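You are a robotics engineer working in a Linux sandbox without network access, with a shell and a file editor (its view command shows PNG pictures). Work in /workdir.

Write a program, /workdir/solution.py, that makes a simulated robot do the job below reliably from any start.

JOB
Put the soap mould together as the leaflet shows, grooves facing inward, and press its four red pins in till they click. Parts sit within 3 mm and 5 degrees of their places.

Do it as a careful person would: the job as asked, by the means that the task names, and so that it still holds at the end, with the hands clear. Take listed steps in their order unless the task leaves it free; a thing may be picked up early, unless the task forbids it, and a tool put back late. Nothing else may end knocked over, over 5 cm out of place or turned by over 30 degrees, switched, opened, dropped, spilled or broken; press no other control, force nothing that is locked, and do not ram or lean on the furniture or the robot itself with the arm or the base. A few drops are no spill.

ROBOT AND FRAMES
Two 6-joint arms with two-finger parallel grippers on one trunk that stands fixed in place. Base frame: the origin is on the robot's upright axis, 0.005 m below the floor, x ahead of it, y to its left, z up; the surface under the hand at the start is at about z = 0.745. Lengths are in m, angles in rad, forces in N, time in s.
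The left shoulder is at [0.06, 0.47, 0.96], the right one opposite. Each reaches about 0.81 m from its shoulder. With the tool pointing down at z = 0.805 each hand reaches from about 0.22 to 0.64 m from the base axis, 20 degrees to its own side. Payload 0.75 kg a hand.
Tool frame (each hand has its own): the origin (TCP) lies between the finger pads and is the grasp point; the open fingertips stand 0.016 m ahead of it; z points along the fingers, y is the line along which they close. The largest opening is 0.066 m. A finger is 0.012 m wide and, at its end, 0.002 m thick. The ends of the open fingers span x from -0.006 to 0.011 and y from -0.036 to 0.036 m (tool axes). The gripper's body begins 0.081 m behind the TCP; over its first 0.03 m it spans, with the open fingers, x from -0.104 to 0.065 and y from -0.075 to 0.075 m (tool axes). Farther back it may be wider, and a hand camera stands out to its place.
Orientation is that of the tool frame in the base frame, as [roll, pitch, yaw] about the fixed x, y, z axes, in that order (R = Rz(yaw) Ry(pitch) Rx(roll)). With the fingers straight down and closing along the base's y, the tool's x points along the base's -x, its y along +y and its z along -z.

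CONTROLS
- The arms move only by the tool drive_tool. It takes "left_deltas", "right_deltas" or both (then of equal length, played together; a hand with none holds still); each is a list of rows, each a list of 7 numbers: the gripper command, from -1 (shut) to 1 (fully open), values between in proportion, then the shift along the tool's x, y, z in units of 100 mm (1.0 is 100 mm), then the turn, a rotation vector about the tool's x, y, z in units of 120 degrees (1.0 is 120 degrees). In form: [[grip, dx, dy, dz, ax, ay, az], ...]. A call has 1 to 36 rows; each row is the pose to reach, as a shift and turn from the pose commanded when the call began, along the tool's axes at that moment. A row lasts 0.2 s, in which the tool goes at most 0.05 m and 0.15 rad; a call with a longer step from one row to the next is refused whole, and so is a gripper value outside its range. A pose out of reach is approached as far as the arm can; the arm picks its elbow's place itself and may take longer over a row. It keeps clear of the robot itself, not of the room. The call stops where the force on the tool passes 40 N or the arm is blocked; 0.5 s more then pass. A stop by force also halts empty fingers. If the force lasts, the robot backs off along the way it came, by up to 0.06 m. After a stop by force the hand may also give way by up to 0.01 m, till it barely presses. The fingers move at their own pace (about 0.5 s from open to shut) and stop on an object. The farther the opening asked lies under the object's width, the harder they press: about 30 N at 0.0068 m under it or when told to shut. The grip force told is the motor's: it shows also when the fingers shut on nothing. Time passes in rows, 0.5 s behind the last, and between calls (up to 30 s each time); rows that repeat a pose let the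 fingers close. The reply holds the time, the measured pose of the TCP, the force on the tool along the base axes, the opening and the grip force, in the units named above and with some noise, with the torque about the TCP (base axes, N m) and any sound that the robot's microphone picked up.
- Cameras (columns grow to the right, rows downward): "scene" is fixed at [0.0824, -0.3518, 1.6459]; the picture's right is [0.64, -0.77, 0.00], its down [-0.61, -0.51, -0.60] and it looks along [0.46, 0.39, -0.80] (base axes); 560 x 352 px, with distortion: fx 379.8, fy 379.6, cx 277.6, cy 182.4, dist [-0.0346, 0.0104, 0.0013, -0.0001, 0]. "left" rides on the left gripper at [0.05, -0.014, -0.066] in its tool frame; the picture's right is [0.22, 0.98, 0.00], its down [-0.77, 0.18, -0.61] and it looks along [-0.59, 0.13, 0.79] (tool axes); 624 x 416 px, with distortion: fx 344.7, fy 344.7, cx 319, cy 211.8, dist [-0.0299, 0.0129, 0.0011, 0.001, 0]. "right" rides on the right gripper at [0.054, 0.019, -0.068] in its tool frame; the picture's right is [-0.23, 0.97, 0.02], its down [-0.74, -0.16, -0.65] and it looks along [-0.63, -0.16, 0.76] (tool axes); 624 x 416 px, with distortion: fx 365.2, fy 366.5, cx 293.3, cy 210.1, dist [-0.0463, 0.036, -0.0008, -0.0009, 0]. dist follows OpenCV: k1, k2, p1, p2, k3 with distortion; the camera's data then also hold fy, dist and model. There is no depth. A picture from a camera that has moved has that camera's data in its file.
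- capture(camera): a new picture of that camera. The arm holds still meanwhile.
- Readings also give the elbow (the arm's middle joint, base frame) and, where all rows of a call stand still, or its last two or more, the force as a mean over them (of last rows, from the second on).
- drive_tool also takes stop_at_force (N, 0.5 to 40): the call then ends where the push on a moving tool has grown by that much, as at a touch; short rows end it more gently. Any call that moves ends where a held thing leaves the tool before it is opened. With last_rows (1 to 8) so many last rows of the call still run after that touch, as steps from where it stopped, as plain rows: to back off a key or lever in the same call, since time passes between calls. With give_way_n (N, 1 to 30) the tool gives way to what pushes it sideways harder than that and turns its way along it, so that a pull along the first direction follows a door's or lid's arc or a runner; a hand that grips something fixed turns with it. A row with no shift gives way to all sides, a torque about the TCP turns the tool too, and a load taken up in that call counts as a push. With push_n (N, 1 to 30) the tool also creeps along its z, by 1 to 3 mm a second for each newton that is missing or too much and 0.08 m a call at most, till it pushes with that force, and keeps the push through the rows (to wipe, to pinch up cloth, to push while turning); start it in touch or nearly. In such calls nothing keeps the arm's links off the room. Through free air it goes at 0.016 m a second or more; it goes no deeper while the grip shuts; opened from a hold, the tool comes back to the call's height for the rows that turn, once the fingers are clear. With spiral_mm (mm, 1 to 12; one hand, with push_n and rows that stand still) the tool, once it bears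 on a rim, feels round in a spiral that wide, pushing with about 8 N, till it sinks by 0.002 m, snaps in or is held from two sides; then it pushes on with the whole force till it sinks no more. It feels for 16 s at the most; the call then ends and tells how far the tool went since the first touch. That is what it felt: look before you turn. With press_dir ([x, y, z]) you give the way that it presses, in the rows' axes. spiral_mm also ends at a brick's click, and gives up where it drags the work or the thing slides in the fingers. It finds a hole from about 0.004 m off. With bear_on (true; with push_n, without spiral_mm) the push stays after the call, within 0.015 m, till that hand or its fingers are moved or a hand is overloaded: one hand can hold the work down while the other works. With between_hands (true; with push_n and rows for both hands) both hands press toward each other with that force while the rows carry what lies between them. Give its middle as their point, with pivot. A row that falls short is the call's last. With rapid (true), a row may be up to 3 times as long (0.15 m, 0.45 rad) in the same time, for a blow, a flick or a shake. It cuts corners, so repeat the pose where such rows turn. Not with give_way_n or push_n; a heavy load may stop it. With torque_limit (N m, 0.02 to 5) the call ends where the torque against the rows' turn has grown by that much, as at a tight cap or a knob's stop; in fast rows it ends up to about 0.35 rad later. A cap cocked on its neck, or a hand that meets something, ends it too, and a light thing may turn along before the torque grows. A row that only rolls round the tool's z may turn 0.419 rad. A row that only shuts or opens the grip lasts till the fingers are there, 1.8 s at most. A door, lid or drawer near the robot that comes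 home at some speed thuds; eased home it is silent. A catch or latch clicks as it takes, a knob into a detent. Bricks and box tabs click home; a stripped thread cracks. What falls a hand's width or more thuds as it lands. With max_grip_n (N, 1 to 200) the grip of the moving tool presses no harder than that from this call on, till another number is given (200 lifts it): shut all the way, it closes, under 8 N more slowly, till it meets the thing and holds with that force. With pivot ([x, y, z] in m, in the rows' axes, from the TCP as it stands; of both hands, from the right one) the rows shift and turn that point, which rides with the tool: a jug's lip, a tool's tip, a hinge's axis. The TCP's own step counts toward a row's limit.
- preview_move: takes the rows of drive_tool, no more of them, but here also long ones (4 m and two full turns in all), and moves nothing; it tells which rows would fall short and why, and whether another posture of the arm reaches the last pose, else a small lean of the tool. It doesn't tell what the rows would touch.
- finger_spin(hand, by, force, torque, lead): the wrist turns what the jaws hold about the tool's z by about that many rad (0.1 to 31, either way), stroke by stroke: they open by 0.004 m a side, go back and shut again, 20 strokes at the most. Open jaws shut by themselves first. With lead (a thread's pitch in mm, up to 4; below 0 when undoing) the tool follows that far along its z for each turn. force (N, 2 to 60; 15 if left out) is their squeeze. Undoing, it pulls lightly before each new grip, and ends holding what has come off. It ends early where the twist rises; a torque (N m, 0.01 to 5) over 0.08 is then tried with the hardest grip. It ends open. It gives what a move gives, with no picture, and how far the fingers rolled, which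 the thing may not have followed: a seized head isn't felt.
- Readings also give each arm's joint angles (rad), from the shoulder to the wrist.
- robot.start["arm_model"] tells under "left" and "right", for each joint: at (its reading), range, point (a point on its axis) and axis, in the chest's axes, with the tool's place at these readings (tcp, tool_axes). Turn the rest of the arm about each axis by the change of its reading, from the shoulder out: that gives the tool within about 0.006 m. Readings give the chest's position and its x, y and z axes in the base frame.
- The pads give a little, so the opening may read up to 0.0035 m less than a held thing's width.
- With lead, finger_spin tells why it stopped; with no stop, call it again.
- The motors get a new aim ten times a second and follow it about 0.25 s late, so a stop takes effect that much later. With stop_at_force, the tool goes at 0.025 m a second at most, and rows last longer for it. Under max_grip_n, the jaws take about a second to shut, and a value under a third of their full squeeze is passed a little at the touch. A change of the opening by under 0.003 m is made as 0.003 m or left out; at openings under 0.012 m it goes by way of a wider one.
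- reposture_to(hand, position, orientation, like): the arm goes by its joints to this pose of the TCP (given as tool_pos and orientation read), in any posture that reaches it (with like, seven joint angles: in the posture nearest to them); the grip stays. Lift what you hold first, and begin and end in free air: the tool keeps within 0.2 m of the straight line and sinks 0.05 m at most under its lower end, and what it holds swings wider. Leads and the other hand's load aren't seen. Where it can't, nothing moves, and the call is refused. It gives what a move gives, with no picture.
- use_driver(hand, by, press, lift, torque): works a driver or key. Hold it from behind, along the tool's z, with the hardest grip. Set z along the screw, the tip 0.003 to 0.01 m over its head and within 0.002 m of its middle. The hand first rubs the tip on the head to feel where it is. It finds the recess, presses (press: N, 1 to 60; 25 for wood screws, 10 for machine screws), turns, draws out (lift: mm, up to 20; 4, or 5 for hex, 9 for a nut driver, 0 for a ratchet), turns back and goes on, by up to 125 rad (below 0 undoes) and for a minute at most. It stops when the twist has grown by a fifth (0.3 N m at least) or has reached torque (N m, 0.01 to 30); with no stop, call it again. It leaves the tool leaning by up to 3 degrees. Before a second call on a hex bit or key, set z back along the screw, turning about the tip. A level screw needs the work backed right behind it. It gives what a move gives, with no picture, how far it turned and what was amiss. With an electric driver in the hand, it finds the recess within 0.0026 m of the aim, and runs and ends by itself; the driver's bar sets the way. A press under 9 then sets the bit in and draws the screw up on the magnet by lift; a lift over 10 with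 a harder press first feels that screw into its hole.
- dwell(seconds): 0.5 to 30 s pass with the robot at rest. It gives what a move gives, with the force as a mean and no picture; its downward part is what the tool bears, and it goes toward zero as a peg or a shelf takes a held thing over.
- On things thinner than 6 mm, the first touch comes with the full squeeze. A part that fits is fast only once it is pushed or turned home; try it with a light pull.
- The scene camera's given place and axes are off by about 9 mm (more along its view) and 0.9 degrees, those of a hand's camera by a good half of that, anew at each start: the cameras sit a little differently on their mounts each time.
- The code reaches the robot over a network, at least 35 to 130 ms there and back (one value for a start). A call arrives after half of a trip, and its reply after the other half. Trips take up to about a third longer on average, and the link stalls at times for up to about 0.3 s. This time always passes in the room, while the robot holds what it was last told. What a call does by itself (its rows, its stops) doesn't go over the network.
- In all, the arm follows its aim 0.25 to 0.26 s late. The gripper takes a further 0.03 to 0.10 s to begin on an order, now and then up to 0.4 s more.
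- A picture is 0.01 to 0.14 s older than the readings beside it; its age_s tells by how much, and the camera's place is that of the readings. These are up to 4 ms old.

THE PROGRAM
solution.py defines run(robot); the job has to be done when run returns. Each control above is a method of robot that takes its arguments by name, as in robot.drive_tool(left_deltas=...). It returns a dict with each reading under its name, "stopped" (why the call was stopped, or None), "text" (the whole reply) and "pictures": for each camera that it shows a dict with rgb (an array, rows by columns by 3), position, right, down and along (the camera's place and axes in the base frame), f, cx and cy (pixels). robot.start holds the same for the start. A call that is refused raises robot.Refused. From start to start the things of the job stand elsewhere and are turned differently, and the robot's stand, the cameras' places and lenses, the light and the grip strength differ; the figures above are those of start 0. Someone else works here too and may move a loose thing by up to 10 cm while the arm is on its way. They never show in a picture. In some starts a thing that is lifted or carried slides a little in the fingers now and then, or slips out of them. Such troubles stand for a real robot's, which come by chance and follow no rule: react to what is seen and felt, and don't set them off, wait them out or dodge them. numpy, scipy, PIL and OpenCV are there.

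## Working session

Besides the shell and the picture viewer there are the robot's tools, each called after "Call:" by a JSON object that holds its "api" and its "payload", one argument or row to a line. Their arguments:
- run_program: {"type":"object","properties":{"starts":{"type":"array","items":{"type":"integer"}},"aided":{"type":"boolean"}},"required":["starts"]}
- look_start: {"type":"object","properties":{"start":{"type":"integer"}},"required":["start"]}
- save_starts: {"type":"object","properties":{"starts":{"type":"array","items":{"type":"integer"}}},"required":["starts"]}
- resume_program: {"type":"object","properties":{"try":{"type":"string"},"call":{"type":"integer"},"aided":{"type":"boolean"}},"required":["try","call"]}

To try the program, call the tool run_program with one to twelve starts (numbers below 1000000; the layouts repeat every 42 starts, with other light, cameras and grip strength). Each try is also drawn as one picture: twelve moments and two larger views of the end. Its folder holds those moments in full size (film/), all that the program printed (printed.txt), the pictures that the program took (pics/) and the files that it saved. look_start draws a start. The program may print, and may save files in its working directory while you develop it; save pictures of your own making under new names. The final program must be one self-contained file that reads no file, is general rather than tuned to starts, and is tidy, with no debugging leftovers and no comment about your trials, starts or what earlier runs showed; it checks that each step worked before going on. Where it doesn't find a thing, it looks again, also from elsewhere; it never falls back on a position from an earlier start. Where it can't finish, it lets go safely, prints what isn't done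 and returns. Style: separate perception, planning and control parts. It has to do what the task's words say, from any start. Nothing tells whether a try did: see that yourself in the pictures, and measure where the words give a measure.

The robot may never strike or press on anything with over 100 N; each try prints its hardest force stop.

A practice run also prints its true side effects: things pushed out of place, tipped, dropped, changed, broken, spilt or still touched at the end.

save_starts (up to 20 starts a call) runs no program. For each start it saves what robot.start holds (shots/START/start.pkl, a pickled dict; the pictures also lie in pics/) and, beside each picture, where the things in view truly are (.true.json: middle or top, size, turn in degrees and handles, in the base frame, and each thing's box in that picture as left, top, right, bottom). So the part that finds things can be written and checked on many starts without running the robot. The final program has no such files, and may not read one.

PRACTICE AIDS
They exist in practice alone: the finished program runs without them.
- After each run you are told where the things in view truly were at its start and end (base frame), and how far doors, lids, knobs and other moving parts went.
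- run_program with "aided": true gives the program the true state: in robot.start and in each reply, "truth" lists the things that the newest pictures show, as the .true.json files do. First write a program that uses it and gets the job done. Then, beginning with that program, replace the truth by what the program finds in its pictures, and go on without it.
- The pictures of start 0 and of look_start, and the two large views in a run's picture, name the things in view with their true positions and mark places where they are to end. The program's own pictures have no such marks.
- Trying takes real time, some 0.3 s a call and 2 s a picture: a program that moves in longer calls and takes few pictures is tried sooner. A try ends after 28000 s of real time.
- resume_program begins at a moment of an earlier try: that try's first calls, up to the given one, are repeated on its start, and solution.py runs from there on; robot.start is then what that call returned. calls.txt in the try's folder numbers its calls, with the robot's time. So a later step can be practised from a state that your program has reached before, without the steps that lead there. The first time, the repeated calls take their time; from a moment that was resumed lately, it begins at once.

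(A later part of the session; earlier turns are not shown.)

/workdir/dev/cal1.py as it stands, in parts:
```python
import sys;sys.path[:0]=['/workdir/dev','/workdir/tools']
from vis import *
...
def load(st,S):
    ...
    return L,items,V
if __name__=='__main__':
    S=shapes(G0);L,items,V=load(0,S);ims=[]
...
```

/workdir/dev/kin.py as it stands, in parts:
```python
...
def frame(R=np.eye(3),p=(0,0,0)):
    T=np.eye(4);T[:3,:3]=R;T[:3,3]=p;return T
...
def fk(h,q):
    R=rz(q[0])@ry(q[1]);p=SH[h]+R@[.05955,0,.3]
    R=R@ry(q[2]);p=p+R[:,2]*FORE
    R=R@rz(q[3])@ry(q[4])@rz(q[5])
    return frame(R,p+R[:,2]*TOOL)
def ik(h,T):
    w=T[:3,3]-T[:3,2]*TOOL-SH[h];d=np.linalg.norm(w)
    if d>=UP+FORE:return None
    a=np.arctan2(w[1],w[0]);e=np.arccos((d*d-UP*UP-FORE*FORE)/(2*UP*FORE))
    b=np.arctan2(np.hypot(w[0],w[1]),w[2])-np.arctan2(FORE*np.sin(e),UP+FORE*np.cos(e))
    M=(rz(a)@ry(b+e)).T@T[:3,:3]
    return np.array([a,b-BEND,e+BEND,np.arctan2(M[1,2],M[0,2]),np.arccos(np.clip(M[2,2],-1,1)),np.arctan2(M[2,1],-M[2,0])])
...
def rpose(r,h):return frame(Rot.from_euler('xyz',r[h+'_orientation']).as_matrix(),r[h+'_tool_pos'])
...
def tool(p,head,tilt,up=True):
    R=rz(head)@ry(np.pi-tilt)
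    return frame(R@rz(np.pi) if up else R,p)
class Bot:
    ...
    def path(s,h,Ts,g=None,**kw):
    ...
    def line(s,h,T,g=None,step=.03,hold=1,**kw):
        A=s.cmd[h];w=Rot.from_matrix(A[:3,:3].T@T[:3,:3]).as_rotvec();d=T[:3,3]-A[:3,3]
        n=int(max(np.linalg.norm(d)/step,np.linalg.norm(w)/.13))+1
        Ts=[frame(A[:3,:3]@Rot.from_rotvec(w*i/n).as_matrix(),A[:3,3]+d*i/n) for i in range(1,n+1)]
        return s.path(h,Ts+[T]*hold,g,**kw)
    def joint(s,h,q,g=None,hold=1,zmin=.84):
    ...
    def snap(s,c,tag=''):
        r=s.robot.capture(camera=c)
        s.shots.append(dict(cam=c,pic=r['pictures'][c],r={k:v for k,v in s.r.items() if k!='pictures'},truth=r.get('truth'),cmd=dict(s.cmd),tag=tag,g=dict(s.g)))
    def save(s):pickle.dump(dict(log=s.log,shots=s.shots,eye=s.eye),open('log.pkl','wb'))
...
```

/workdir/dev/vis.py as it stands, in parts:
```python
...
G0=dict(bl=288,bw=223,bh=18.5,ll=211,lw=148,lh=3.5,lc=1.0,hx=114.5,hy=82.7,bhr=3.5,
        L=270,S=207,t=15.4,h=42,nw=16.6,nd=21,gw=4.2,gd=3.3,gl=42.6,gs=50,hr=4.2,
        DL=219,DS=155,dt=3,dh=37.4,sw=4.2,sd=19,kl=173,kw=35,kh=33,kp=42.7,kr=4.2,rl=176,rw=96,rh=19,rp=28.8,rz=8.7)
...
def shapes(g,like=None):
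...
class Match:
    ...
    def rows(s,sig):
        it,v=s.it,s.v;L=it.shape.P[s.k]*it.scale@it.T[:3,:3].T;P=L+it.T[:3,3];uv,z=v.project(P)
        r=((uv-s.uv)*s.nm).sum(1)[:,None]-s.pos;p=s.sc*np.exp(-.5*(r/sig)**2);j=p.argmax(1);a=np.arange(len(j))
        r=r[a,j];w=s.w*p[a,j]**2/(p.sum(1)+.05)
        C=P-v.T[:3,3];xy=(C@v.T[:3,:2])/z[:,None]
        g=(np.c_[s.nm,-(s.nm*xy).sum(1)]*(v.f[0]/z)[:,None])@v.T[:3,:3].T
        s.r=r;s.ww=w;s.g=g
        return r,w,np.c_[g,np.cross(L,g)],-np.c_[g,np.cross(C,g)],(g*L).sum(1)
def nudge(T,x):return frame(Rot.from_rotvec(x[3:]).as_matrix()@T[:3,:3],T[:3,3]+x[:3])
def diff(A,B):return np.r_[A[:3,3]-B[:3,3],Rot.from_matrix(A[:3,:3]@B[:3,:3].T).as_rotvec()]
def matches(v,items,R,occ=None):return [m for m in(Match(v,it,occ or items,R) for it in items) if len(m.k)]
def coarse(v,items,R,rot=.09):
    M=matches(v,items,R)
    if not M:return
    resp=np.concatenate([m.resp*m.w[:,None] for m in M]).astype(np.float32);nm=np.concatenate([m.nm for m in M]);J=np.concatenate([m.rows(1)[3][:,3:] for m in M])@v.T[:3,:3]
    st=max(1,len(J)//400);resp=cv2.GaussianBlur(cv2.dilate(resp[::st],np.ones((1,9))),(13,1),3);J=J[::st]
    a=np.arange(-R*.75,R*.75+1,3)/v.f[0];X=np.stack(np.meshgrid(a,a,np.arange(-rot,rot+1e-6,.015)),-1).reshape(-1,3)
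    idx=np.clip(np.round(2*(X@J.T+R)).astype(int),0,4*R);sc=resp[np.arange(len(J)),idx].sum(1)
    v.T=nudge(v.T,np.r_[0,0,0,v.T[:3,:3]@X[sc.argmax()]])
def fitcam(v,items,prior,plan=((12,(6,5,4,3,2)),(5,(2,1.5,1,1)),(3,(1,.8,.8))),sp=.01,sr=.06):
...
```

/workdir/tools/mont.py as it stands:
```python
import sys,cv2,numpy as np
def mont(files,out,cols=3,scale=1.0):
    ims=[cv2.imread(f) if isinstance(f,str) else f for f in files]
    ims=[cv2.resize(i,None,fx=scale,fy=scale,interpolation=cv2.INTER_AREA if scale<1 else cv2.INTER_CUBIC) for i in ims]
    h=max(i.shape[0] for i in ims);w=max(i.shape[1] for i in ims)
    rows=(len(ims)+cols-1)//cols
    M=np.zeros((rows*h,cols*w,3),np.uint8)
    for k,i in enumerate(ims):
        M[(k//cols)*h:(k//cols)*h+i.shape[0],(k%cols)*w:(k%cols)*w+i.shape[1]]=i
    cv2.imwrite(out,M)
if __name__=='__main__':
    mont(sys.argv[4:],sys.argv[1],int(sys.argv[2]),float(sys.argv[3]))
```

View /workdir/tmp/m.png

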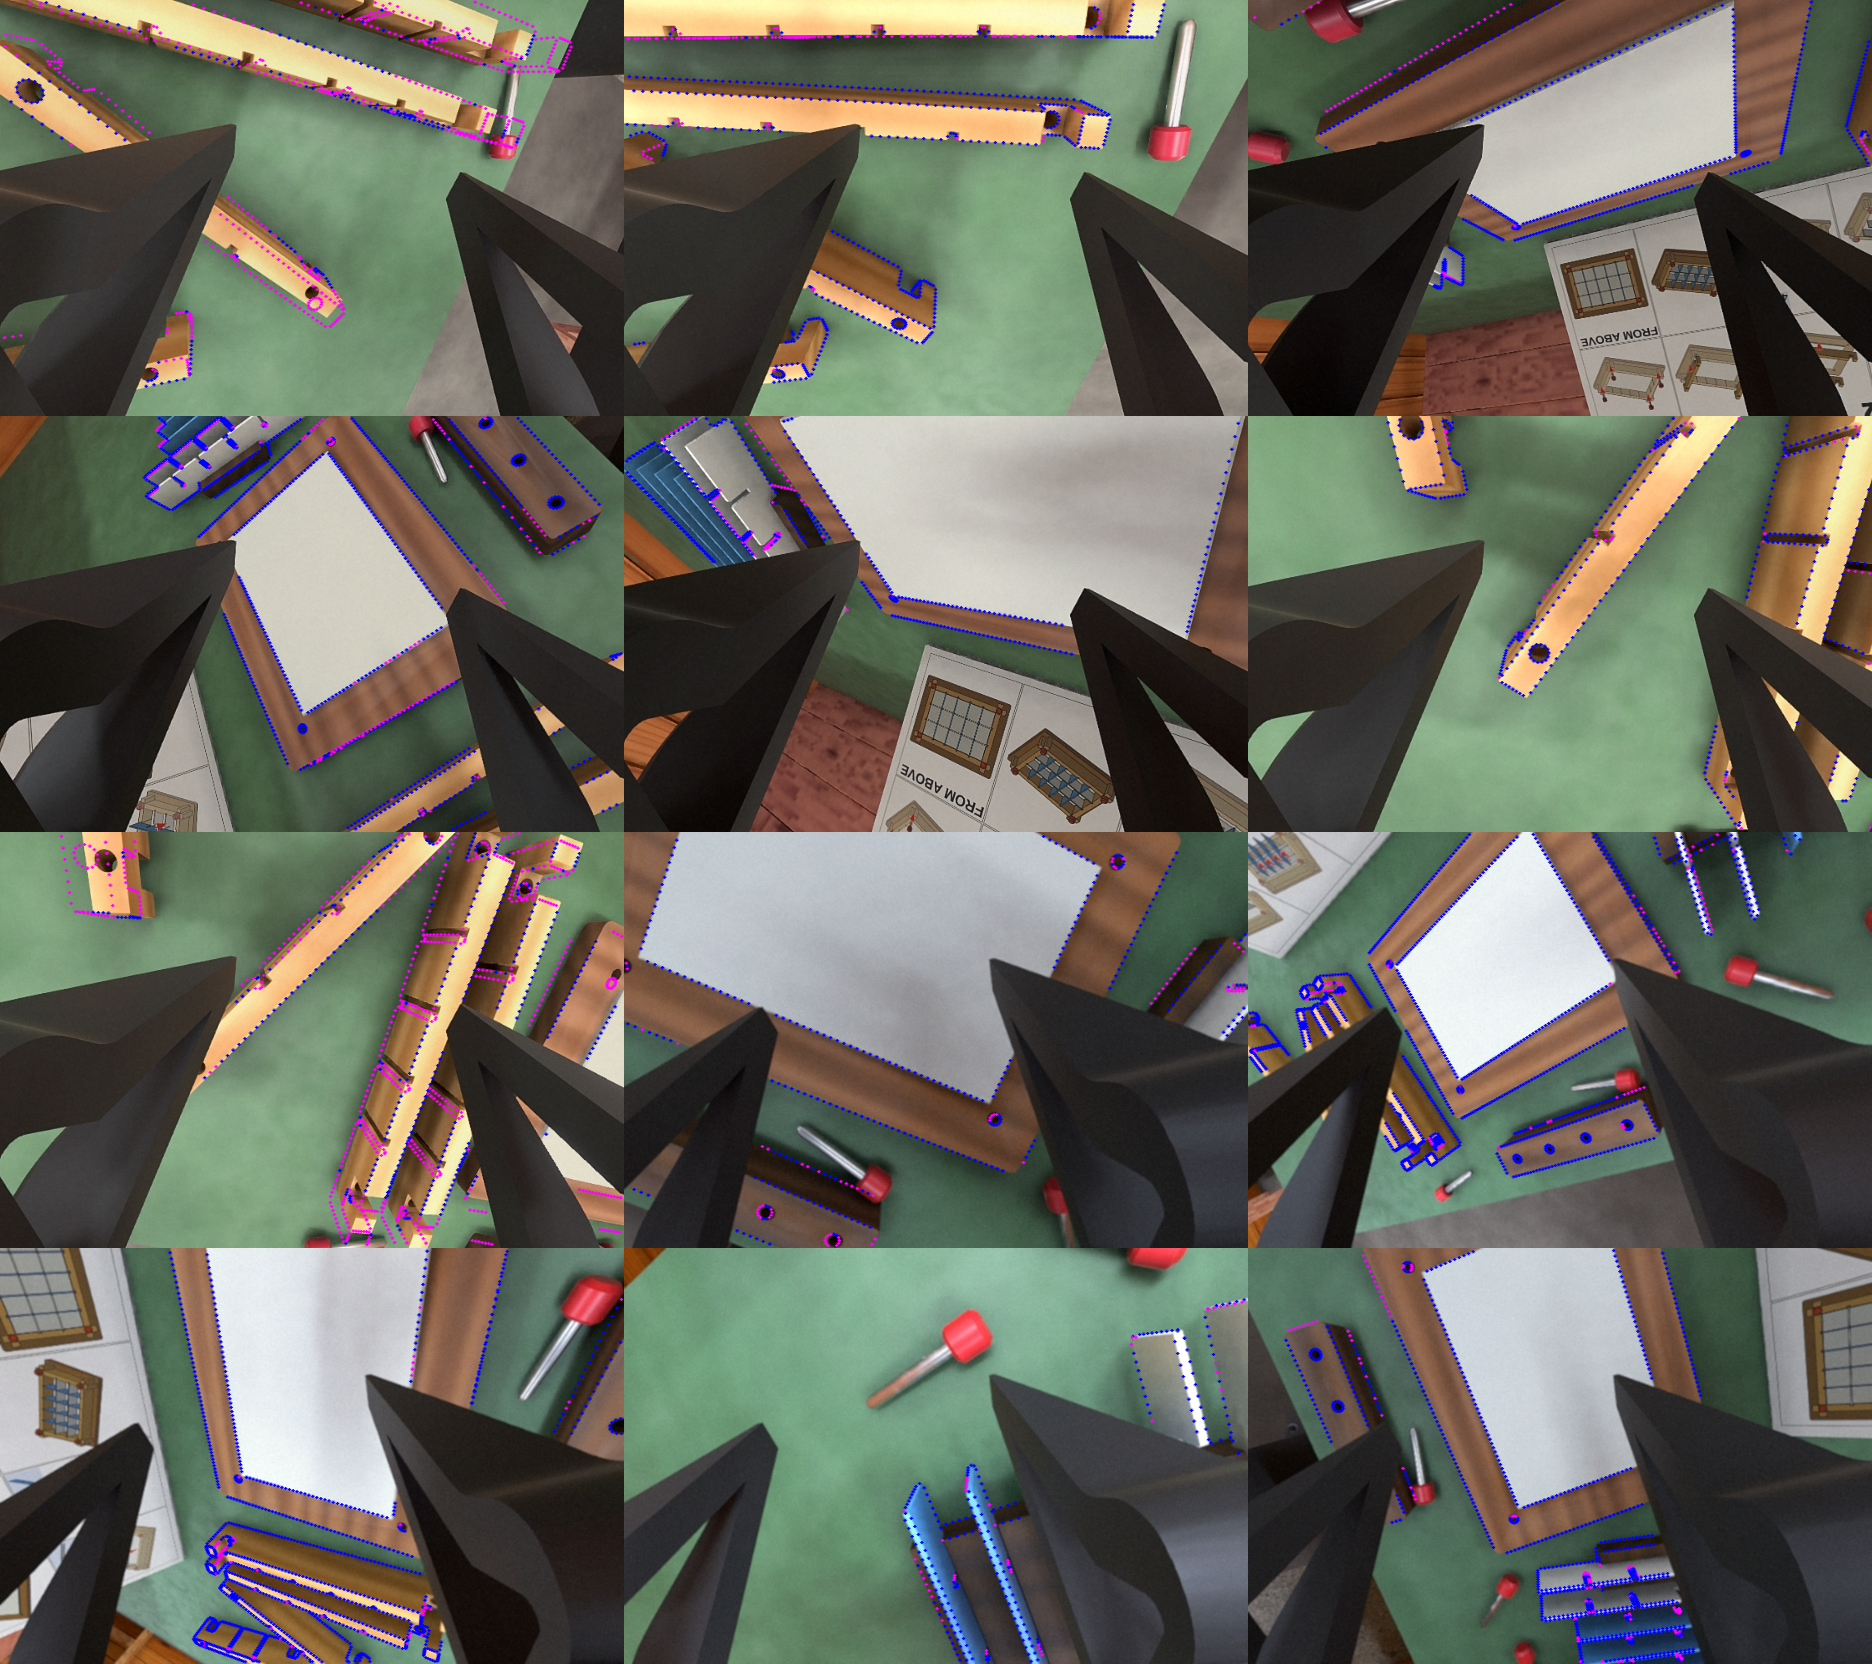

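```bash
cd /workdir; cat > dev/cal2.py <<'E'
import sys;sys.path[:0]=['/workdir/dev','/workdir/tools']
from cal1 import *
def chain(h,q):
    R=rz(q[0]);A=[np.array([0,0,1.]),R[:,1],R[:,1]];R=R@ry(q[1]);e=SH[h]+R@[.05955,0,.3];R=R@ry(q[2]);w=e+R[:,2]*FORE
    A.append(R[:,2]);R=R@rz(q[3]);A.append(R[:,1]);R=R@ry(q[4])@rz(q[5]);A.append(R[:,2])
    return np.array(A),np.array([SH[h],SH[h],e,w,w,w]),R
def basis(h,q,c):
    A,P,R=chain(h,q);J=np.c_[np.cross(A,c-P),A];B={}
    for i in range(6):B[f'o{i}']=(J[i],.03)
    for i in range(3):
        B[f'ep{i}']=(np.r_[R[:,i],0,0,0],.005);B[f'er{i}']=(np.r_[0,0,0,R[:,i]],.01)
    ms=[(.8,(P[1]+P[2]*2)/3,1),(.75,(P[2]+P[3])/2,2),(1.,P[3]+R@[-.01,0,.09],5)]
    tau=np.array([sum(A[i]@np.cross(p-P[i],[0,0,-9.81*m]) for m,p,k in ms if k>=i) for i in range(6)])
    for i in range(1,5):B[f'g{i}']=(J[i]*tau[i],.03)
    return B,J,tau,A,P,R
def fitkin(V,fb,floor=(3e-4,1e-3)):
    Bs=[fb(v) for v in V];names=list(Bs[0]);sg=np.array([Bs[0][n][1] for n in names]);X=[np.array([b[n][0] for n in names]).T for b in Bs]
    Y=[diff(v.T,v.read) for v in V];F=np.diag([floor[0]**2]*3+[floor[1]**2]*3)
    W=[np.linalg.inv(np.linalg.inv(v.H*.1+np.eye(6))+F)*(v.q>.45) for v in V];w=np.ones(len(V))
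    for _ in range(15):
        H=np.diag(sg**-2.)+sum(k*x.T@a@x for k,x,a in zip(w,X,W));p=np.linalg.solve(H,sum(k*x.T@a@y for k,x,a,y in zip(w,X,W,Y)))
        E=[y-x@p for x,y in zip(X,Y)];c=np.array([e@a@e for e,a in zip(E,W)]);w=1/(1+c/(3*np.median(c[c>0])))
    return dict(zip(names,p)),[x@p for x in X],np.array(E),c,np.sqrt(np.diag(np.linalg.inv(H)))
def bundle(V,items,G,keys,R,sigs):
    S=shapes(G)
    for it in items:it.shape=S[it.name]
    dS=[shapes({**G,k:G[k]+.01},S) for k in keys];dP={n:np.stack([(d[n].P-S[n].P)/.01 for d in dS],-1) for n in S}
    V=[v for v in V if v.q>.4];Ms=[matches(v,items,R) for v in V];ni=len(items);ng=len(keys);n=ng+6*ni+6*len(V)
    for sig in sigs:
        H=np.zeros((n,n));b=np.zeros(n);H[range(ng),range(ng)]=1
        for i,it in enumerate(items):
            k=ng+6*i+np.arange(6);w=np.array([3e-4,3e-4,3e-4 if 'divider' in it.name[1:] else 1e-6]+([.03,.03] if 'divider' in it.name[1:] else[1e-5,1e-5])+[.005])**-2.
            H[k,k]+=w;b[k]-=w*diff(it.T,it.T0)
        for j,(v,M) in enumerate(zip(V,Ms)):
            kc=ng+6*ni+6*j+np.arange(6);H[kc,kc]+=np.array([.005]*3+[.02]*3)**-2.
            for m in M:
                r,w,Ji,Jc,_=m.rows(sig);w=w/sig**2;Jg=np.einsum('nc,nck->nk',m.g@m.it.T[:3,:3]*m.it.scale,dP[m.it.name][m.k])
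                J=np.c_[Jg,Ji,Jc];k=np.r_[np.arange(ng),ng+6*items.index(m.it)+np.arange(6),kc]
                H[np.ix_(k,k)]+=J.T@(J*w[:,None]);b[k]-=J.T@(w*r)
        x=np.linalg.solve(H,b)
        for k,d in zip(keys,x):G[k]+=d
        for nme in S:S[nme].P=S[nme].P+dP[nme]@x[:ng]
        for i,it in enumerate(items):it.T=nudge(it.T,x[ng+6*i:][:6])
        for j,v in enumerate(V):v.T=nudge(v.T,x[ng+6*ni+6*j:][:6])
    S=shapes(G)
    for it in items:it.shape=S[it.name]
if __name__=='__main__':
  for st in sys.argv[1:]:
    G=dict(G0);L,items,V=load(st,shapes(G))
    for it in items:it.T0=it.T.copy()
    for v in V:
        v.qj=ik(v.h,rpose(v.s['r'],v.h));coarse(v,items,45);fitcam(v,items,v.read)
    keys=[k for k in G if k not in('lc','rp','rz','L')]
    for rep in range(4):
        for h in SH:
            W=[v for v in V if v.h==h];p,pred,E,c,_=fitkin(W,lambda v:basis(h,v.qj,v.read[:3,3])[0],(1e-3,4e-3))
            for v,d in zip(W,pred):
                T0=nudge(v.read,d);fitcam(v,items,T0,sp=.004,sr=.02);keep=(v.q,v.T,v.H,v.n)
                if rep<3:
                    v.T=T0;coarse(v,items,24,.03);fitcam(v,items,T0,sp=.004,sr=.02)
                    if keep[0]>v.q:v.q,v.T,v.H,v.n=keep
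        if rep<3:bundle(V,items,G,keys,6 if rep<2 else 3,(2.5,2,1.5,1,1) if rep<2 else(1,.8,.8,.8))
    print(st,'scale',items[0].scale,'q',np.round(np.percentile([v.q for v in V],[0,5,25,50,100]),2));print({k:round(float(x),2) for k,x in G.items()})
    for v in V:v.M=None
    pickle.dump((G,items,V),open(f'/workdir/tmp/cal{st}.pkl','wb'))
E
export OPENBLAS_NUM_THREADS=1; python3 dev/cal2.py 0 12 & python3 dev/cal2.py 2; wait
```

```text
2 scale 1.0225700581944885 q [0.58 0.66 0.7  0.75 0.83]
{'bl': 287.42, 'bw': 222.32, 'bh': 16.67, 'll': 212.1, 'lw': 148.68, 'lh': 3.9, 'lc': 1.0, 'hx': 114.0, 'hy': 82.33, 'bhr': 4.04, 'L': 270.0, 'S': 206.63, 't': 15.35, 'h': 41.76, 'nw': 17.08, 'nd': 21.51, 'gw': 4.57, 'gd': 3.83, 'gl': 43.01, 'gs': 50.74, 'hr': 4.25, 'DL': 218.0, 'DS': 154.87, 'dt': 2.84, 'dh': 37.05, 'sw': 3.15, 'sd': 19.27, 'kl': 172.25, 'kw': 34.26, 'kh': 31.96, 'kp': 43.12, 'kr': 4.21, 'rl': 176.04, 'rw': 95.54, 'rh': 18.5, 'rp': 28.8, 'rz': 8.7}
0 scale 1.0 q [0.6  0.67 0.73 0.77 0.86]
{'bl': 287.47, 'bw': 222.31, 'bh': 16.8, 'll': 212.09, 'lw': 148.76, 'lh': 3.86, 'lc': 1.0, 'hx': 114.01, 'hy': 82.29, 'bhr': 3.99, 'L': 270.0, 'S': 206.53, 't': 15.29, 'h': 41.8, 'nw': 17.25, 'nd': 21.52, 'gw': 4.38, 'gd': 3.83, 'gl': 43.0, 'gs': 50.76, 'hr': 4.34, 'DL': 218.21, 'DS': 154.96, 'dt': 3.09, 'dh': 36.83, 'sw': 3.36, 'sd': 19.36, 'kl': 172.41, 'kw': 34.41, 'kh': 32.08, 'kp': 43.13, 'kr': 4.16, 'rl': 176.31, 'rw': 95.67, 'rh': 18.64, 'rp': 28.8, 'rz': 8.7}
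12 scale 0.9732884632343647 q [0.63 0.68 0.74 0.76 0.87]
{'bl': 287.43, 'bw': 222.45, 'bh': 16.75, 'll': 211.84, 'lw': 148.46, 'lh': 3.99, 'lc': 1.0, 'hx': 113.94, 'hy': 82.25, 'bhr': 3.94, 'L': 270.0, 'S': 206.44, 't': 15.26, 'h': 41.74, 'nw': 17.13, 'nd': 21.55, 'gw': 4.12, 'gd': 3.83, 'gl': 43.0, 'gs': 50.81, 'hr': 4.34, 'DL': 218.17, 'DS': 154.89, 'dt': 3.11, 'dh': 36.85, 'sw': 3.59, 'sd': 19.4, 'kl': 172.18, 'kw': 34.32, 'kh': 32.04, 'kp': 43.09, 'kr': 4.12, 'rl': 176.44, 'rw': 95.71, 'rh': 18.56, 'rp': 28.8, 'rz': 8.7}
```

```bash
cd /workdir; cat > dev/cal3.py <<'E'
import sys;sys.path[:0]=['/workdir/dev','/workdir/tools']
from cal2 import *
np.set_printoptions(linewidth=200,suppress=True,precision=2)
D={st:pickle.load(open(f'/workdir/tmp/cal{st}.pkl','rb')) for st in(0,2,12)}
for st in D:
    L=pickle.load(open(f'/workdir/runs/004_start{st}/log.pkl','rb'))['log']
    for v in D[st][2]:
        l=[l for l in L if l['r']['time']==v.s['r']['time']][0];Q=np.array([ik(v.h,T) for T in l['Ts']])
        v.dir=np.array([np.sign(([d for d in (Q[-1]-Q[::-1])[:,i] if abs(d)>.03]+[0])[0]) for i in range(6)]);v.qc=Q[-1]
def fb(opts):
    def f(v):
        c=v.read[:3,3];B,J,tau,A,P,R=basis(v.h,v.qj,c);q=v.qj
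        if 'base' in opts:
            for i in range(3):
                e=np.eye(3)[i];B[f'bp{i}']=(np.r_[e,0,0,0],.003)
                if i<2:B[f'br{i}']=(np.r_[np.cross(e,c-P[0]),e],.01)
        if 'gear' in opts:
            for i in range(6):B[f'k{i}']=(J[i]*(q[i]-[0,.5,1.2,0,1.4,0][i]),.01)
        if 'ecc' in opts:
            for i in range(6):B[f's{i}']=(J[i]*np.sin(q[i]),.01);B[f'c{i}']=(J[i]*np.cos(q[i]),.01)
        if 'dir' in opts:
            for i in range(6):B[f'd{i}']=(J[i]*v.dir[i],.01)
        if 'sgn' in opts:
            for i in(3,4,5):B[f'b{i}']=(J[i]*np.tanh(tau[i]/[.05,.05,.01][i-3]),.02)
            B['g5']=(J[5]*tau[5],.1)
        if 'len' in opts:
            B['l1']=(np.r_[P[2]-P[1],0,0,0],.01);B['l2']=(np.r_[P[3]-P[2],0,0,0],.01)
        return B
    return f
if __name__=='__main__':
  for opts in['','base','gear','ecc','dir','sgn','len','sgn dir','sgn dir base','sgn dir ecc','sgn dir len','sgn dir base ecc len gear']:
    out=[]
    for st in D:
        for h in SH:
            V=[v for v in D[st][2] if v.h==h];p,pred,E,c,sd=fitkin(V,fb(opts))
            out.append(f'{np.median(np.linalg.norm(E[:,:3],axis=1))*1e3:.2f}mm {np.degrees(np.median(np.linalg.norm(E[:,3:],axis=1))):.2f}d')
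            if opts=='sgn dir':print('   ',st,h,' '.join(f'{k}={x*1e3:.1f}' for k,x in p.items()))
    print(opts.ljust(28),' | '.join(out))
E
export OPENBLAS_NUM_THREADS=1; python3 dev/cal3.py
```

```text
                             2.26mm 0.44d | 2.14mm 0.43d | 2.18mm 0.37d | 2.61mm 0.49d | 0.81mm 0.10d | 1.01mm 0.20d
base                         0.51mm 0.09d | 0.49mm 0.11d | 0.51mm 0.10d | 0.55mm 0.09d | 0.49mm 0.09d | 0.41mm 0.07d
gear                         2.10mm 0.45d | 1.93mm 0.41d | 2.02mm 0.37d | 2.28mm 0.50d | 0.67mm 0.11d | 0.94mm 0.20d
ecc                          2.02mm 0.45d | 1.81mm 0.40d | 1.92mm 0.36d | 2.38mm 0.48d | 0.62mm 0.11d | 0.91mm 0.20d
dir                          2.19mm 0.43d | 2.17mm 0.43d | 2.04mm 0.36d | 2.54mm 0.48d | 0.79mm 0.11d | 0.99mm 0.20d
sgn                          2.27mm 0.45d | 2.15mm 0.42d | 2.21mm 0.37d | 2.62mm 0.51d | 0.82mm 0.11d | 1.02mm 0.20d
len                          2.23mm 0.43d | 1.51mm 0.26d | 1.95mm 0.33d | 1.99mm 0.34d | 0.77mm 0.10d | 1.00mm 0.21d
    0 left o0=22.8 o1=8.4 o2=-11.1 o3=-52.6 o4=20.2 o5=25.7 ep0=0.4 er0=0.7 ep1=-4.1 er1=4.1 ep2=-7.5 er2=4.1 g1=-0.9 g2=1.7 g3=3.5 g4=0.1 d0=-0.5 d1=0.2 d2=-0.4 d3=-0.1 d4=-1.1 d5=0.1 b3=-1.6 b4=0.6 b5=-0.1 g5=-1.7
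    0 right o0=-2.2 o1=19.9 o2=-19.3 o3=-9.7 o4=25.3 o5=-29.9 ep0=2.1 er0=-4.5 ep1=6.2 er1=-0.8 ep2=-1.6 er2=-4.0 g1=-1.1 g2=0.9 g3=-1.0 g4=2.1 d0=-0.7 d1=-0.2 d2=-0.1 d3=-0.7 d4=-0.7 d5=-0.1 b3=-1.3 b4=-0.1 b5=-0.9 g5=27.6
    2 left o0=-18.3 o1=-23.7 o2=30.2 o3=21.2 o4=-44.8 o5=-36.4 ep0=1.6 er0=-3.9 ep1=-6.5 er1=0.5 ep2=-6.8 er2=-3.3 g1=1.4 g2=-2.7 g3=12.0 g4=6.5 d0=0.8 d1=0.2 d2=0.2 d3=-0.6 d4=0.8 d5=-0.1 b3=-0.8 b4=-0.2 b5=0.3 g5=5.1
    2 right o0=9.4 o1=-28.9 o2=29.8 o3=-3.5 o4=-44.9 o5=21.5 ep0=1.9 er0=-0.2 ep1=0.3 er1=-5.4 ep2=-1.9 er2=2.4 g1=1.6 g2=-2.0 g3=9.0 g4=1.3 d0=0.4 d1=-0.2 d2=-0.9 d3=0.1 d4=0.2 d5=-0.1 b3=-0.5 b4=0.5 b5=-0.3 g5=19.5
    12 left o0=15.1 o1=-4.8 o2=1.1 o3=-39.5 o4=-6.2 o5=-22.3 ep0=-6.5 er0=-1.7 ep1=5.2 er1=-6.1 ep2=8.3 er2=-3.5 g1=-0.1 g2=2.1 g3=2.6 g4=-1.1 d0=0.4 d1=-0.0 d2=-0.2 d3=0.2 d4=0.3 d5=-0.1 b3=-0.5 b4=0.3 b5=-0.4 g5=14.4
    12 right o0=-11.4 o1=-10.6 o2=8.5 o3=28.5 o4=1.2 o5=5.5 ep0=1.0 er0=-2.8 ep1=1.3 er1=6.7 ep2=-4.1 er2=0.4 g1=0.4 g2=-0.3 g3=1.4 g4=1.5 d0=0.0 d1=0.0 d2=-0.1 d3=0.1 d4=-0.3 d5=-0.1 b3=0.2 b4=0.2 b5=-0.4 g5=20.7
sgn dir                      2.17mm 0.45d | 2.15mm 0.42d | 2.07mm 0.35d | 2.54mm 0.49d | 0.79mm 0.11d | 1.00mm 0.19d
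sgn dir base                 0.50mm 0.09d | 0.45mm 0.11d | 0.51mm 0.09d | 0.49mm 0.09d | 0.47mm 0.09d | 0.41mm 0.06d
sgn dir ecc                  2.04mm 0.44d | 1.82mm 0.40d | 1.92mm 0.35d | 2.22mm 0.46d | 0.62mm 0.11d | 0.89mm 0.19d
sgn dir len                  2.14mm 0.44d | 1.42mm 0.27d | 1.93mm 0.32d | 1.89mm 0.32d | 0.70mm 0.10d | 0.97mm 0.21d
sgn dir base ecc len gear    0.51mm 0.09d | 0.46mm 0.08d | 0.50mm 0.09d | 0.53mm 0.09d | 0.43mm 0.09d | 0.35mm 0.06d
```

```bash
cd /workdir; cat > dev/cal4.py <<'E'
from cal3 import *
def fb2(opts):
    f=fb(opts)
    def g(v):
        B=f(v)
        if 'nog' in opts:B={k:x for k,x in B.items() if k[0]!='g'}
        return B
    return g
for opts in['base nog','base','base gear','base ecc','base dir','base sgn','base len','base dir sgn']:
    out=[]
    for st in D:
        for h in SH:
            V=[v for v in D[st][2] if v.h==h];p,pred,E,c,sd=fitkin(V,fb2(opts),(1.5e-4,5e-4))
            look=np.array([e[:3]+np.cross(e[3:],v.T[:3,2]*.1) for e,v in zip(E,V)])
            out.append(f'{np.median(np.linalg.norm(look,axis=1))*1e3:.2f}mm {np.degrees(np.median(np.linalg.norm(E[:,3:],axis=1))):.2f}d c{np.median(c):.1f}')
            if opts in('base dir sgn',):print('   ',st,h,' '.join(f'{k}={x*1e3:.1f}' for k,x in p.items()))
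    print(opts.ljust(14),' | '.join(out))
for st in (0,2):
  for h in SH:
    V=[v for v in D[st][2] if v.h==h];E=np.array([v.qj-v.qc for v in V]);Dr=np.array([v.dir for v in V]);tau=np.array([basis(h,v.qj,np.zeros(3))[2] for v in V])
    for i in range(6):
        X=np.c_[np.ones(len(V)),Dr[:,i],tau[:,i]];k=np.linalg.lstsq(X,E[:,i],rcond=1e-3)[0];print(st,h,i,k*1e3,'res',round(np.std(E[:,i]-X@k)*1e3,2),'range',np.percentile(E[:,i]*1e3,[2,98]))
E
export OPENBLAS_NUM_THREADS=1; cd dev; python3 cal4.py
```

```text
base nog       0.43mm 0.10d c2.8 | 0.40mm 0.12d c1.8 | 0.40mm 0.11d c2.1 | 0.43mm 0.09d c2.5 | 0.41mm 0.11d c2.0 | 0.34mm 0.07d c1.3
base           0.39mm 0.10d c2.7 | 0.40mm 0.11d c1.5 | 0.40mm 0.10d c2.1 | 0.44mm 0.10d c2.3 | 0.41mm 0.10d c1.9 | 0.34mm 0.07d c1.3
base gear      0.45mm 0.10d c2.3 | 0.38mm 0.11d c1.4 | 0.39mm 0.11d c2.0 | 0.44mm 0.09d c2.4 | 0.38mm 0.09d c1.8 | 0.33mm 0.07d c1.1
base ecc       0.42mm 0.10d c2.3 | 0.40mm 0.10d c1.4 | 0.39mm 0.10d c1.9 | 0.46mm 0.09d c2.2 | 0.39mm 0.09d c1.8 | 0.32mm 0.06d c1.1
base dir       0.39mm 0.10d c2.5 | 0.38mm 0.10d c1.5 | 0.41mm 0.10d c2.1 | 0.40mm 0.10d c2.1 | 0.39mm 0.10d c1.8 | 0.34mm 0.07d c1.2
base sgn       0.39mm 0.10d c2.7 | 0.39mm 0.11d c1.5 | 0.39mm 0.11d c2.3 | 0.44mm 0.10d c2.2 | 0.40mm 0.10d c1.8 | 0.33mm 0.07d c1.2
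base len       0.40mm 0.10d c2.7 | 0.38mm 0.11d c1.5 | 0.39mm 0.10d c2.1 | 0.45mm 0.09d c2.3 | 0.37mm 0.09d c1.7 | 0.33mm 0.07d c1.2
    0 left o0=13.4 o1=-6.0 o2=5.1 o3=-49.8 o4=19.5 o5=18.4 ep0=0.2 er0=2.9 ep1=-4.3 er1=4.1 ep2=-7.8 er2=2.3 g1=0.1 g2=-0.1 g3=1.6 g4=-0.1 bp0=5.8 br0=-4.1 bp1=3.3 br1=3.1 bp2=0.0 d0=-0.1 d1=0.0 d2=-0.0 d3=-0.0 d4=-0.0 d5=-0.1 b3=-0.2 b4=0.1 b5=0.0 g5=0.1
    0 right o0=1.3 o1=1.0 o2=0.2 o3=-9.6 o4=23.6 o5=-27.1 ep0=2.0 er0=-6.5 ep1=5.9 er1=-0.7 ep2=-1.8 er2=-4.2 g1=-0.0 g2=0.4 g3=2.5 g4=0.9 bp0=5.4 br0=2.7 bp1=0.9 br1=1.0 bp2=0.6 d0=0.0 d1=-0.1 d2=0.0 d3=-0.1 d4=-0.0 d5=0.0 b3=-0.0 b4=-0.0 b5=-0.1 g5=7.5
    2 left o0=-7.0 o1=-1.4 o2=1.0 o3=23.2 o4=-42.6 o5=-27.7 ep0=1.8 er0=-6.6 ep1=-6.2 er1=1.5 ep2=-7.2 er2=-2.3 g1=-0.1 g2=-0.4 g3=2.3 g4=1.8 bp0=-8.4 br0=3.7 bp1=-1.4 br1=3.4 bp2=0.9 d0=-0.2 d1=0.0 d2=-0.1 d3=-0.1 d4=0.0 d5=0.0 b3=-0.5 b4=-0.1 b5=0.1 g5=-0.1
    2 right o0=-0.0 o1=10.3 o2=-4.6 o3=-3.5 o4=-41.5 o5=14.5 ep0=2.3 er0=2.1 ep1=0.7 er1=-4.4 ep2=-2.8 er2=1.4 g1=-0.1 g2=-0.1 g3=0.5 g4=-0.3 bp0=-9.3 br0=0.9 bp1=0.2 br1=-4.5 bp2=1.0 d0=0.1 d1=0.1 d2=-0.1 d3=0.2 d4=0.0 d5=0.1 b3=0.3 b4=0.0 b5=-0.3 g5=12.9
    12 left o0=12.3 o1=5.2 o2=2.3 o3=-39.7 o4=-6.9 o5=-24.2 ep0=-6.5 er0=-1.4 ep1=5.3 er1=-6.2 ep2=8.4 er2=-4.1 g1=-0.4 g2=0.4 g3=0.3 g4=0.3 bp0=0.1 br0=-0.9 bp1=2.2 br1=-1.7 bp2=1.3 d0=-0.0 d1=-0.1 d2=-0.1 d3=-0.1 d4=0.3 d5=-0.1 b3=-0.0 b4=-0.1 b5=-0.1 g5=6.4
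    12 right o0=-7.5 o1=-0.6 o2=3.6 o3=27.0 o4=2.1 o5=9.2 ep0=1.2 er0=-4.1 ep1=1.3 er1=5.8 ep2=-4.8 er2=0.6 g1=0.1 g2=-0.2 g3=0.0 g4=0.2 bp0=1.3 br0=4.8 bp1=-2.1 br1=0.3 bp2=-0.1 d0=-0.0 d1=0.0 d2=0.0 d3=-0.1 d4=-0.1 d5=-0.0 b3=0.2 b4=-0.1 b5=-0.3 g5=17.5
base dir sgn   0.38mm 0.10d c2.6 | 0.39mm 0.11d c1.5 | 0.41mm 0.10d c2.1 | 0.40mm 0.10d c1.9 | 0.39mm 0.10d c1.8 | 0.33mm 0.06d c1.1
0 left 0 [-0.95 -3.73  0.  ] res 2.75 range [-7.72  6.77]
0 left 1 [-21.9  -13.47   3.78] res 4.97 range [-9.16 28.33]
0 left 2 [29.33 -5.78 -8.67] res 8.2 range [-24.87  13.69]
0 left 3 [-8.48  1.17  2.96] res 7.72 range [-29.3    3.52]
0 left 4 [ 4.39 -0.89  7.35] res 5.89 range [-5.52 19.63]
0 left 5 [ 3.13 -3.51 47.12] res 6.39 range [-9.77 16.76]
0 right 0 [ 0.12 -2.52  0.  ] res 2.39 range [-5.36  6.47]
0 right 1 [-16.43 -12.39   2.95] res 5.61 range [-10.96  26.64]
0 right 2 [-0.86 -6.16 -1.  ] res 9.68 range [-27.42  13.9 ]
0 right 3 [ 4.58 -2.9  -2.14] res 5.05 range [-4.43 16.82]
0 right 4 [ 5.75 -0.12  0.58] res 6.14 range [-5.49 22.64]
0 right 5 [-3.37 -4.04 38.7 ] res 5.74 range [-17.14   9.38]
2 left 0 [-0.83 -3.04  0.  ] res 2.27 range [-6.62  6.33]
2 left 1 [-15.21 -11.01   2.42] res 4.31 range [-10.62  22.28]
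2 left 2 [-5.71 -4.45  1.37] res 6.7 range [-14.98  14.41]
2 left 3 [-5.04  0.09 -8.1 ] res 6.0 range [-20.2   5. ]
2 left 4 [ 1.74 -1.2  -0.62] res 4.6 range [-8.8  12.02]
2 left 5 [ 2.56 -3.93 10.09] res 5.63 range [-9.8  15.12]
2 right 0 [-0.18 -4.73  0.  ] res 3.02 range [-7.64  7.32]
2 right 1 [-40.11 -12.91   5.75] res 4.87 range [-5.3  31.38]
2 right 2 [ 0.5  -5.11 -2.05] res 8.56 range [-28.45   9.2 ]
2 right 3 [-2.77 -1.62  2.9 ] res 5.68 range [-16.49   8.1 ]
2 right 4 [6.52 0.14 3.67] res 5.44 range [-0.35 19.51]
2 right 5 [-0.35 -4.89 16.8 ] res 5.91 range [-14.59  15.23]
```

```bash
cd /workdir
cat > solution.py <<'E'
import sys;sys.path[:0]=['/workdir/dev','/workdir/tools']
from kin import *
def run(robot):
    b=Bot(robot);h='left'
    b.joint('right',ik('right',tool([.33,-.47,.98],0,0,False)))
    q0=ik(h,tool([.5,.08,.86],-np.pi/2,.6,True));print(q0)
    b.joint(h,q0,hold=2)
    def step(q,tag,n=1):
        b.path(h,[fk(h,q)]*n);b.snap(h,tag)
    q=q0.copy()
    for d in [.003]*14+[-.003]*22+[.003]*14+[.0005]*14:
        q=q+d;step(q,'ramp')
    for t in(1,3,10):
        b.r=robot.dwell(seconds=t);b.snap(h,'dwell')
    rng=np.random.default_rng(0)
    D=np.array([6,16,18,12,12,12])*1e-3
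    for k in range(6):
        step(q0+rng.choice([-1,1],6)*.03,'jump')
        b.path(h,[fk(h,q0+D*(-1)**i*(2-i/10)) for i in range(20)]+[fk(h,q0)]);b.snap(h,'dither')
    b.joint(h,ik(h,tool([.665,.09,.84],-.56,.8,False)),g=-1)
    b.line(h,tool([.665,.09,.74],-.56,.8,False),step=.01,stop_at_force=12);print(b.r['text']);b.snap(h,'touch')
    b.line(h,b.cmd[h]);print(b.r['left_tool_pos'],b.r['left_ft_force'])
    b.line(h,frame(p=[0,0,.012])@b.cmd[h]);print(b.r['left_tool_pos'],b.r['left_ft_force'])
    for k in range(10):
        b.line(h,frame(p=[-.012,0,0])@b.cmd[h],step=.005);print(b.r['left_tool_pos'],b.r['left_ft_force'])
    b.snap('scene')
    b.line(h,frame(p=[0,0,.1])@b.cmd[h])
    b.save()
E
```

```text
(no output)
```

Call:
{"api": "run_program", "payload": {
  "starts": [0],
  "aided": true
}}

```text
start 0: the program crashed; ended at 79 s after 141 calls; force stops 0; side effects: none; picture: runs/005_start0/film.png
truly, at the start (base frame, m): long mould wall middle [0.535, 0.209, 0.766], turned 4.0 degrees; short mould wall middle [0.575, 0.333, 0.766], turned -30.0 degrees; long mould wall middle [0.544, 0.25, 0.766], turned 1.0 degrees; short mould wall middle [0.667, 0.45, 0.766], turned -165.0 degrees; long divider middle [0.552, -0.195, 0.772], turned 165.0 degrees; long divider middle [0.544, -0.223, 0.772], turned 165.0 degrees; short divider middle [0.536, -0.251, 0.772], turned 165.0 degrees; short divider middle [0.529, -0.278, 0.772], turned 165.0 degrees; short divider middle [0.521, -0.306, 0.772], turned 165.0 degrees; short divider middle [0.514, -0.334, 0.772], turned 165.0 degrees; locking pin middle [0.361, 0.232, 0.752], turned -144.0 degrees; locking pin middle [0.392, -0.185, 0.752], turned 157.0 degrees; locking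 pin middle [0.387, -0.024, 0.752], turned 135.0 degrees; locking pin middle [0.393, -0.276, 0.752], turned -155.0 degrees; pin block middle [0.356, 0.028, 0.761], turned -96.0 degrees; mould base middle [0.535, 0.008, 0.756], turned -92.0 degrees
truly, at the end (base frame, m): long mould wall middle [0.535, 0.209, 0.766], turned 4.0 degrees; short mould wall middle [0.575, 0.333, 0.766], turned -30.0 degrees; long mould wall middle [0.544, 0.25, 0.766], turned 1.0 degrees; short mould wall middle [0.667, 0.45, 0.766], turned -165.0 degrees; long divider middle [0.552, -0.195, 0.772], turned 165.0 degrees; long divider middle [0.544, -0.223, 0.772], turned 165.0 degrees; short divider middle [0.536, -0.251, 0.772], turned 165.0 degrees; short divider middle [0.529, -0.278, 0.772], turned 165.0 degrees; short divider middle [0.521, -0.306, 0.772], turned 165.0 degrees; short divider middle [0.514, -0.334, 0.772], turned 165.0 degrees; locking pin middle [0.361, 0.232, 0.752], turned -144.0 degrees; locking pin middle [0.392, -0.185, 0.752], turned 157.0 degrees; locking pin middle [0.387, -0.024, 0.752], turned 135.0 degrees; locking pin middle [0.393, -0.276, 0.752], turned -155.0 degrees; mould base middle [0.535, 0.008, 0.756], turned -92.0 degrees; pin block middle [0.356, 0.028, 0.761], turned -96.0 degrees
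[-0.56216142  0.73061694  1.24729006 -0.64221086  0.92333491 -1.79892811]
Traceback (most recent call last):
  File "solution.py", line 19, in run
    b.path(h,[fk(h,q0+D*(-1)**i*(2-i/10)) for i in range(20)]+[fk(h,q0)]);b.snap(h,'dither')
    ~~~~~~^^^^^^^^^^^^^^^^^^^^^^^^^^^^^^^^^^^^^^^^^^^^^^^^^^^^^^^^^^^^^^^
  File "/workdir/dev/kin.py", line 41, in path
    t=time.time();s.r=s.robot.drive_tool(**{h+'_deltas':rows},**kw);s.cmd[h]=T
                      ~~~~~~~~~~~~~~~~~~^^^^^^^^^^^^^^^^^^^^^^^^^^^
Refused: row 2 steps farther than a row can; nothing moved
```

```bash
cd /workdir; sed -i 's/D=np.array(\[6,16,18,12,12,12\])/D=np.array([6,16,-18,12,-12,12])/; s/^def run(robot):/def run(robot):\n    b=Bot(robot)\n    try:go(robot,b)\n    finally:b.save()\ndef go(robot,b):/; s/b=Bot(robot);h=/h=/' solution.py
```

```text
(no output)
```

Call:
{"api": "run_program", "payload": {
  "starts": [0],
  "aided": true
}}

```text
start 0: the program ran to its end; ended at 139 s after 179 calls; force stops 0; side effects: none; picture: runs/006_start0/film.png
truly, at the start (base frame, m): long mould wall middle [0.535, 0.209, 0.766], turned 4.0 degrees; short mould wall middle [0.575, 0.333, 0.766], turned -30.0 degrees; long mould wall middle [0.544, 0.25, 0.766], turned 1.0 degrees; short mould wall middle [0.667, 0.45, 0.766], turned -165.0 degrees; long divider middle [0.552, -0.195, 0.772], turned 165.0 degrees; long divider middle [0.544, -0.223, 0.772], turned 165.0 degrees; short divider middle [0.536, -0.251, 0.772], turned 165.0 degrees; short divider middle [0.529, -0.278, 0.772], turned 165.0 degrees; short divider middle [0.521, -0.306, 0.772], turned 165.0 degrees; short divider middle [0.514, -0.334, 0.772], turned 165.0 degrees; locking pin middle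 [0.361, 0.232, 0.752], turned -144.0 degrees; locking pin middle [0.392, -0.185, 0.752], turned 157.0 degrees; locking pin middle [0.387, -0.024, 0.752], turned 135.0 degrees; locking pin middle [0.393, -0.276, 0.752], turned -155.0 degrees; pin block middle [0.356, 0.028, 0.761], turned -96.0 degrees; mould base middle [0.535, 0.008, 0.756], turned -92.0 degrees
truly, at the end (base frame, m): long mould wall middle [0.535, 0.209, 0.766], turned 4.0 degrees; short mould wall middle [0.575, 0.333, 0.766], turned -30.0 degrees; long mould wall middle [0.544, 0.25, 0.766], turned 1.0 degrees; short mould wall middle [0.667, 0.45, 0.766], turned -165.0 degrees; long divider middle [0.552, -0.195, 0.772], turned 165.0 degrees; long divider middle [0.544, -0.223, 0.772], turned 165.0 degrees; short divider middle [0.536, -0.251, 0.772], turned 165.0 degrees; short divider middle [0.529, -0.278, 0.772], turned 165.0 degrees; short divider middle [0.521, -0.306, 0.772], turned 165.0 degrees; short divider middle [0.514, -0.334, 0.772], turned 165.0 degrees; locking pin middle [0.361, 0.232, 0.752], turned -144.0 degrees; locking pin middle [0.392, -0.185, 0.752], turned 157.0 degrees; locking pin middle [0.387, -0.024, 0.752], turned 135.0 degrees; locking pin middle [0.393, -0.276, 0.752], turned -155.0 degrees; mould base middle [0.525, 0.01, 0.756], turned -89.0 degrees; pin block middle [0.356, 0.028, 0.761], turned -96.0 degrees
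[-0.56216142  0.73061694  1.24729006 -0.64221086  0.92333491 -1.79892811]
NOTE 80 stopped in row 11 (left hand): the force on the tool changed by as much as was asked; the commanded pose now lies on the row's line, as far along as the tool got ["stopped in row 11 (left hand): the force on the tool changed by as much as was asked; the commanded pose now lies on the row's line, as far along as the tool got"]
time: 121.7
left_tool_pos: [0.6694, 0.0852, 0.7646]
left_orientation: [-3.121, 0.818, 2.602]
left_ft_force: [11.1, -6.9, -1.6]
left_wrist_torque: [0.05, 0.09, 0.04]
left_opening: 0.0
left_gripper_force: 23.4
left_joint angles: [0.562, 1.175, 0.0, 0.806, 0.014, 0.34, 0.0]
left_elbow: [0.3141, 0.3101, 1.021]
right_tool_pos: [0.3302, -0.4669, 0.9788]
right_orientation: [3.126, -0.007, -3.141]
right_ft_force: [2.0, 1.0, 0.7]
right_wrist_torque: [-0.03, 0.1, -0.06]
right_opening: 0.066
right_gripper_force: 0.0
right_joint angles: [0.0, -0.246, 0.0, 2.112, 0.016, 1.283, -0.005]
right_elbow: [0.044, -0.47, 1.2648]
left joints allow a turn about the tool's z of: [2.967, -2.967]
chest position: [-0.0002, 0.0001, 0.9601]
chest axes: [[1.0, 0.0, 0.0001], [0.0, 1.0, 0.0], [-0.0001, 0.0, 1.0]]
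stopped in row 11 (left hand): the force on the tool changed by as much as was asked; the commanded pose now lies on the row's line, as far along as the tool got
[0.6694, 0.0852, 0.7646] [11.3, -6.3, -1.1]
[0.6662, 0.0868, 0.7652] [12.2, -7.9, -6.5]
[0.6597, 0.0921, 0.7696] [15.2, -8.3, -5.4]
[0.6518, 0.0953, 0.7736] [14.2, -5.9, -3.3]
[0.6431, 0.0971, 0.7771] [14.6, -6.4, -2.5]
[0.6331, 0.0998, 0.7806] [12.8, -4.9, -1.6]
[0.6127, 0.0851, 0.782] [7.3, -5.3, 0.5]
[0.6013, 0.0867, 0.7822] [5.8, -4.7, -0.2]
[0.5938, 0.0902, 0.7831] [7.8, -6.2, -3.9]
[0.5859, 0.0944, 0.7845] [8.4, -3.8, -2.7]
[0.565, 0.0832, 0.785] [3.3, -2.9, 0.1]
[0.5547, 0.0852, 0.7839] [3.8, -2.4, -0.5]
```

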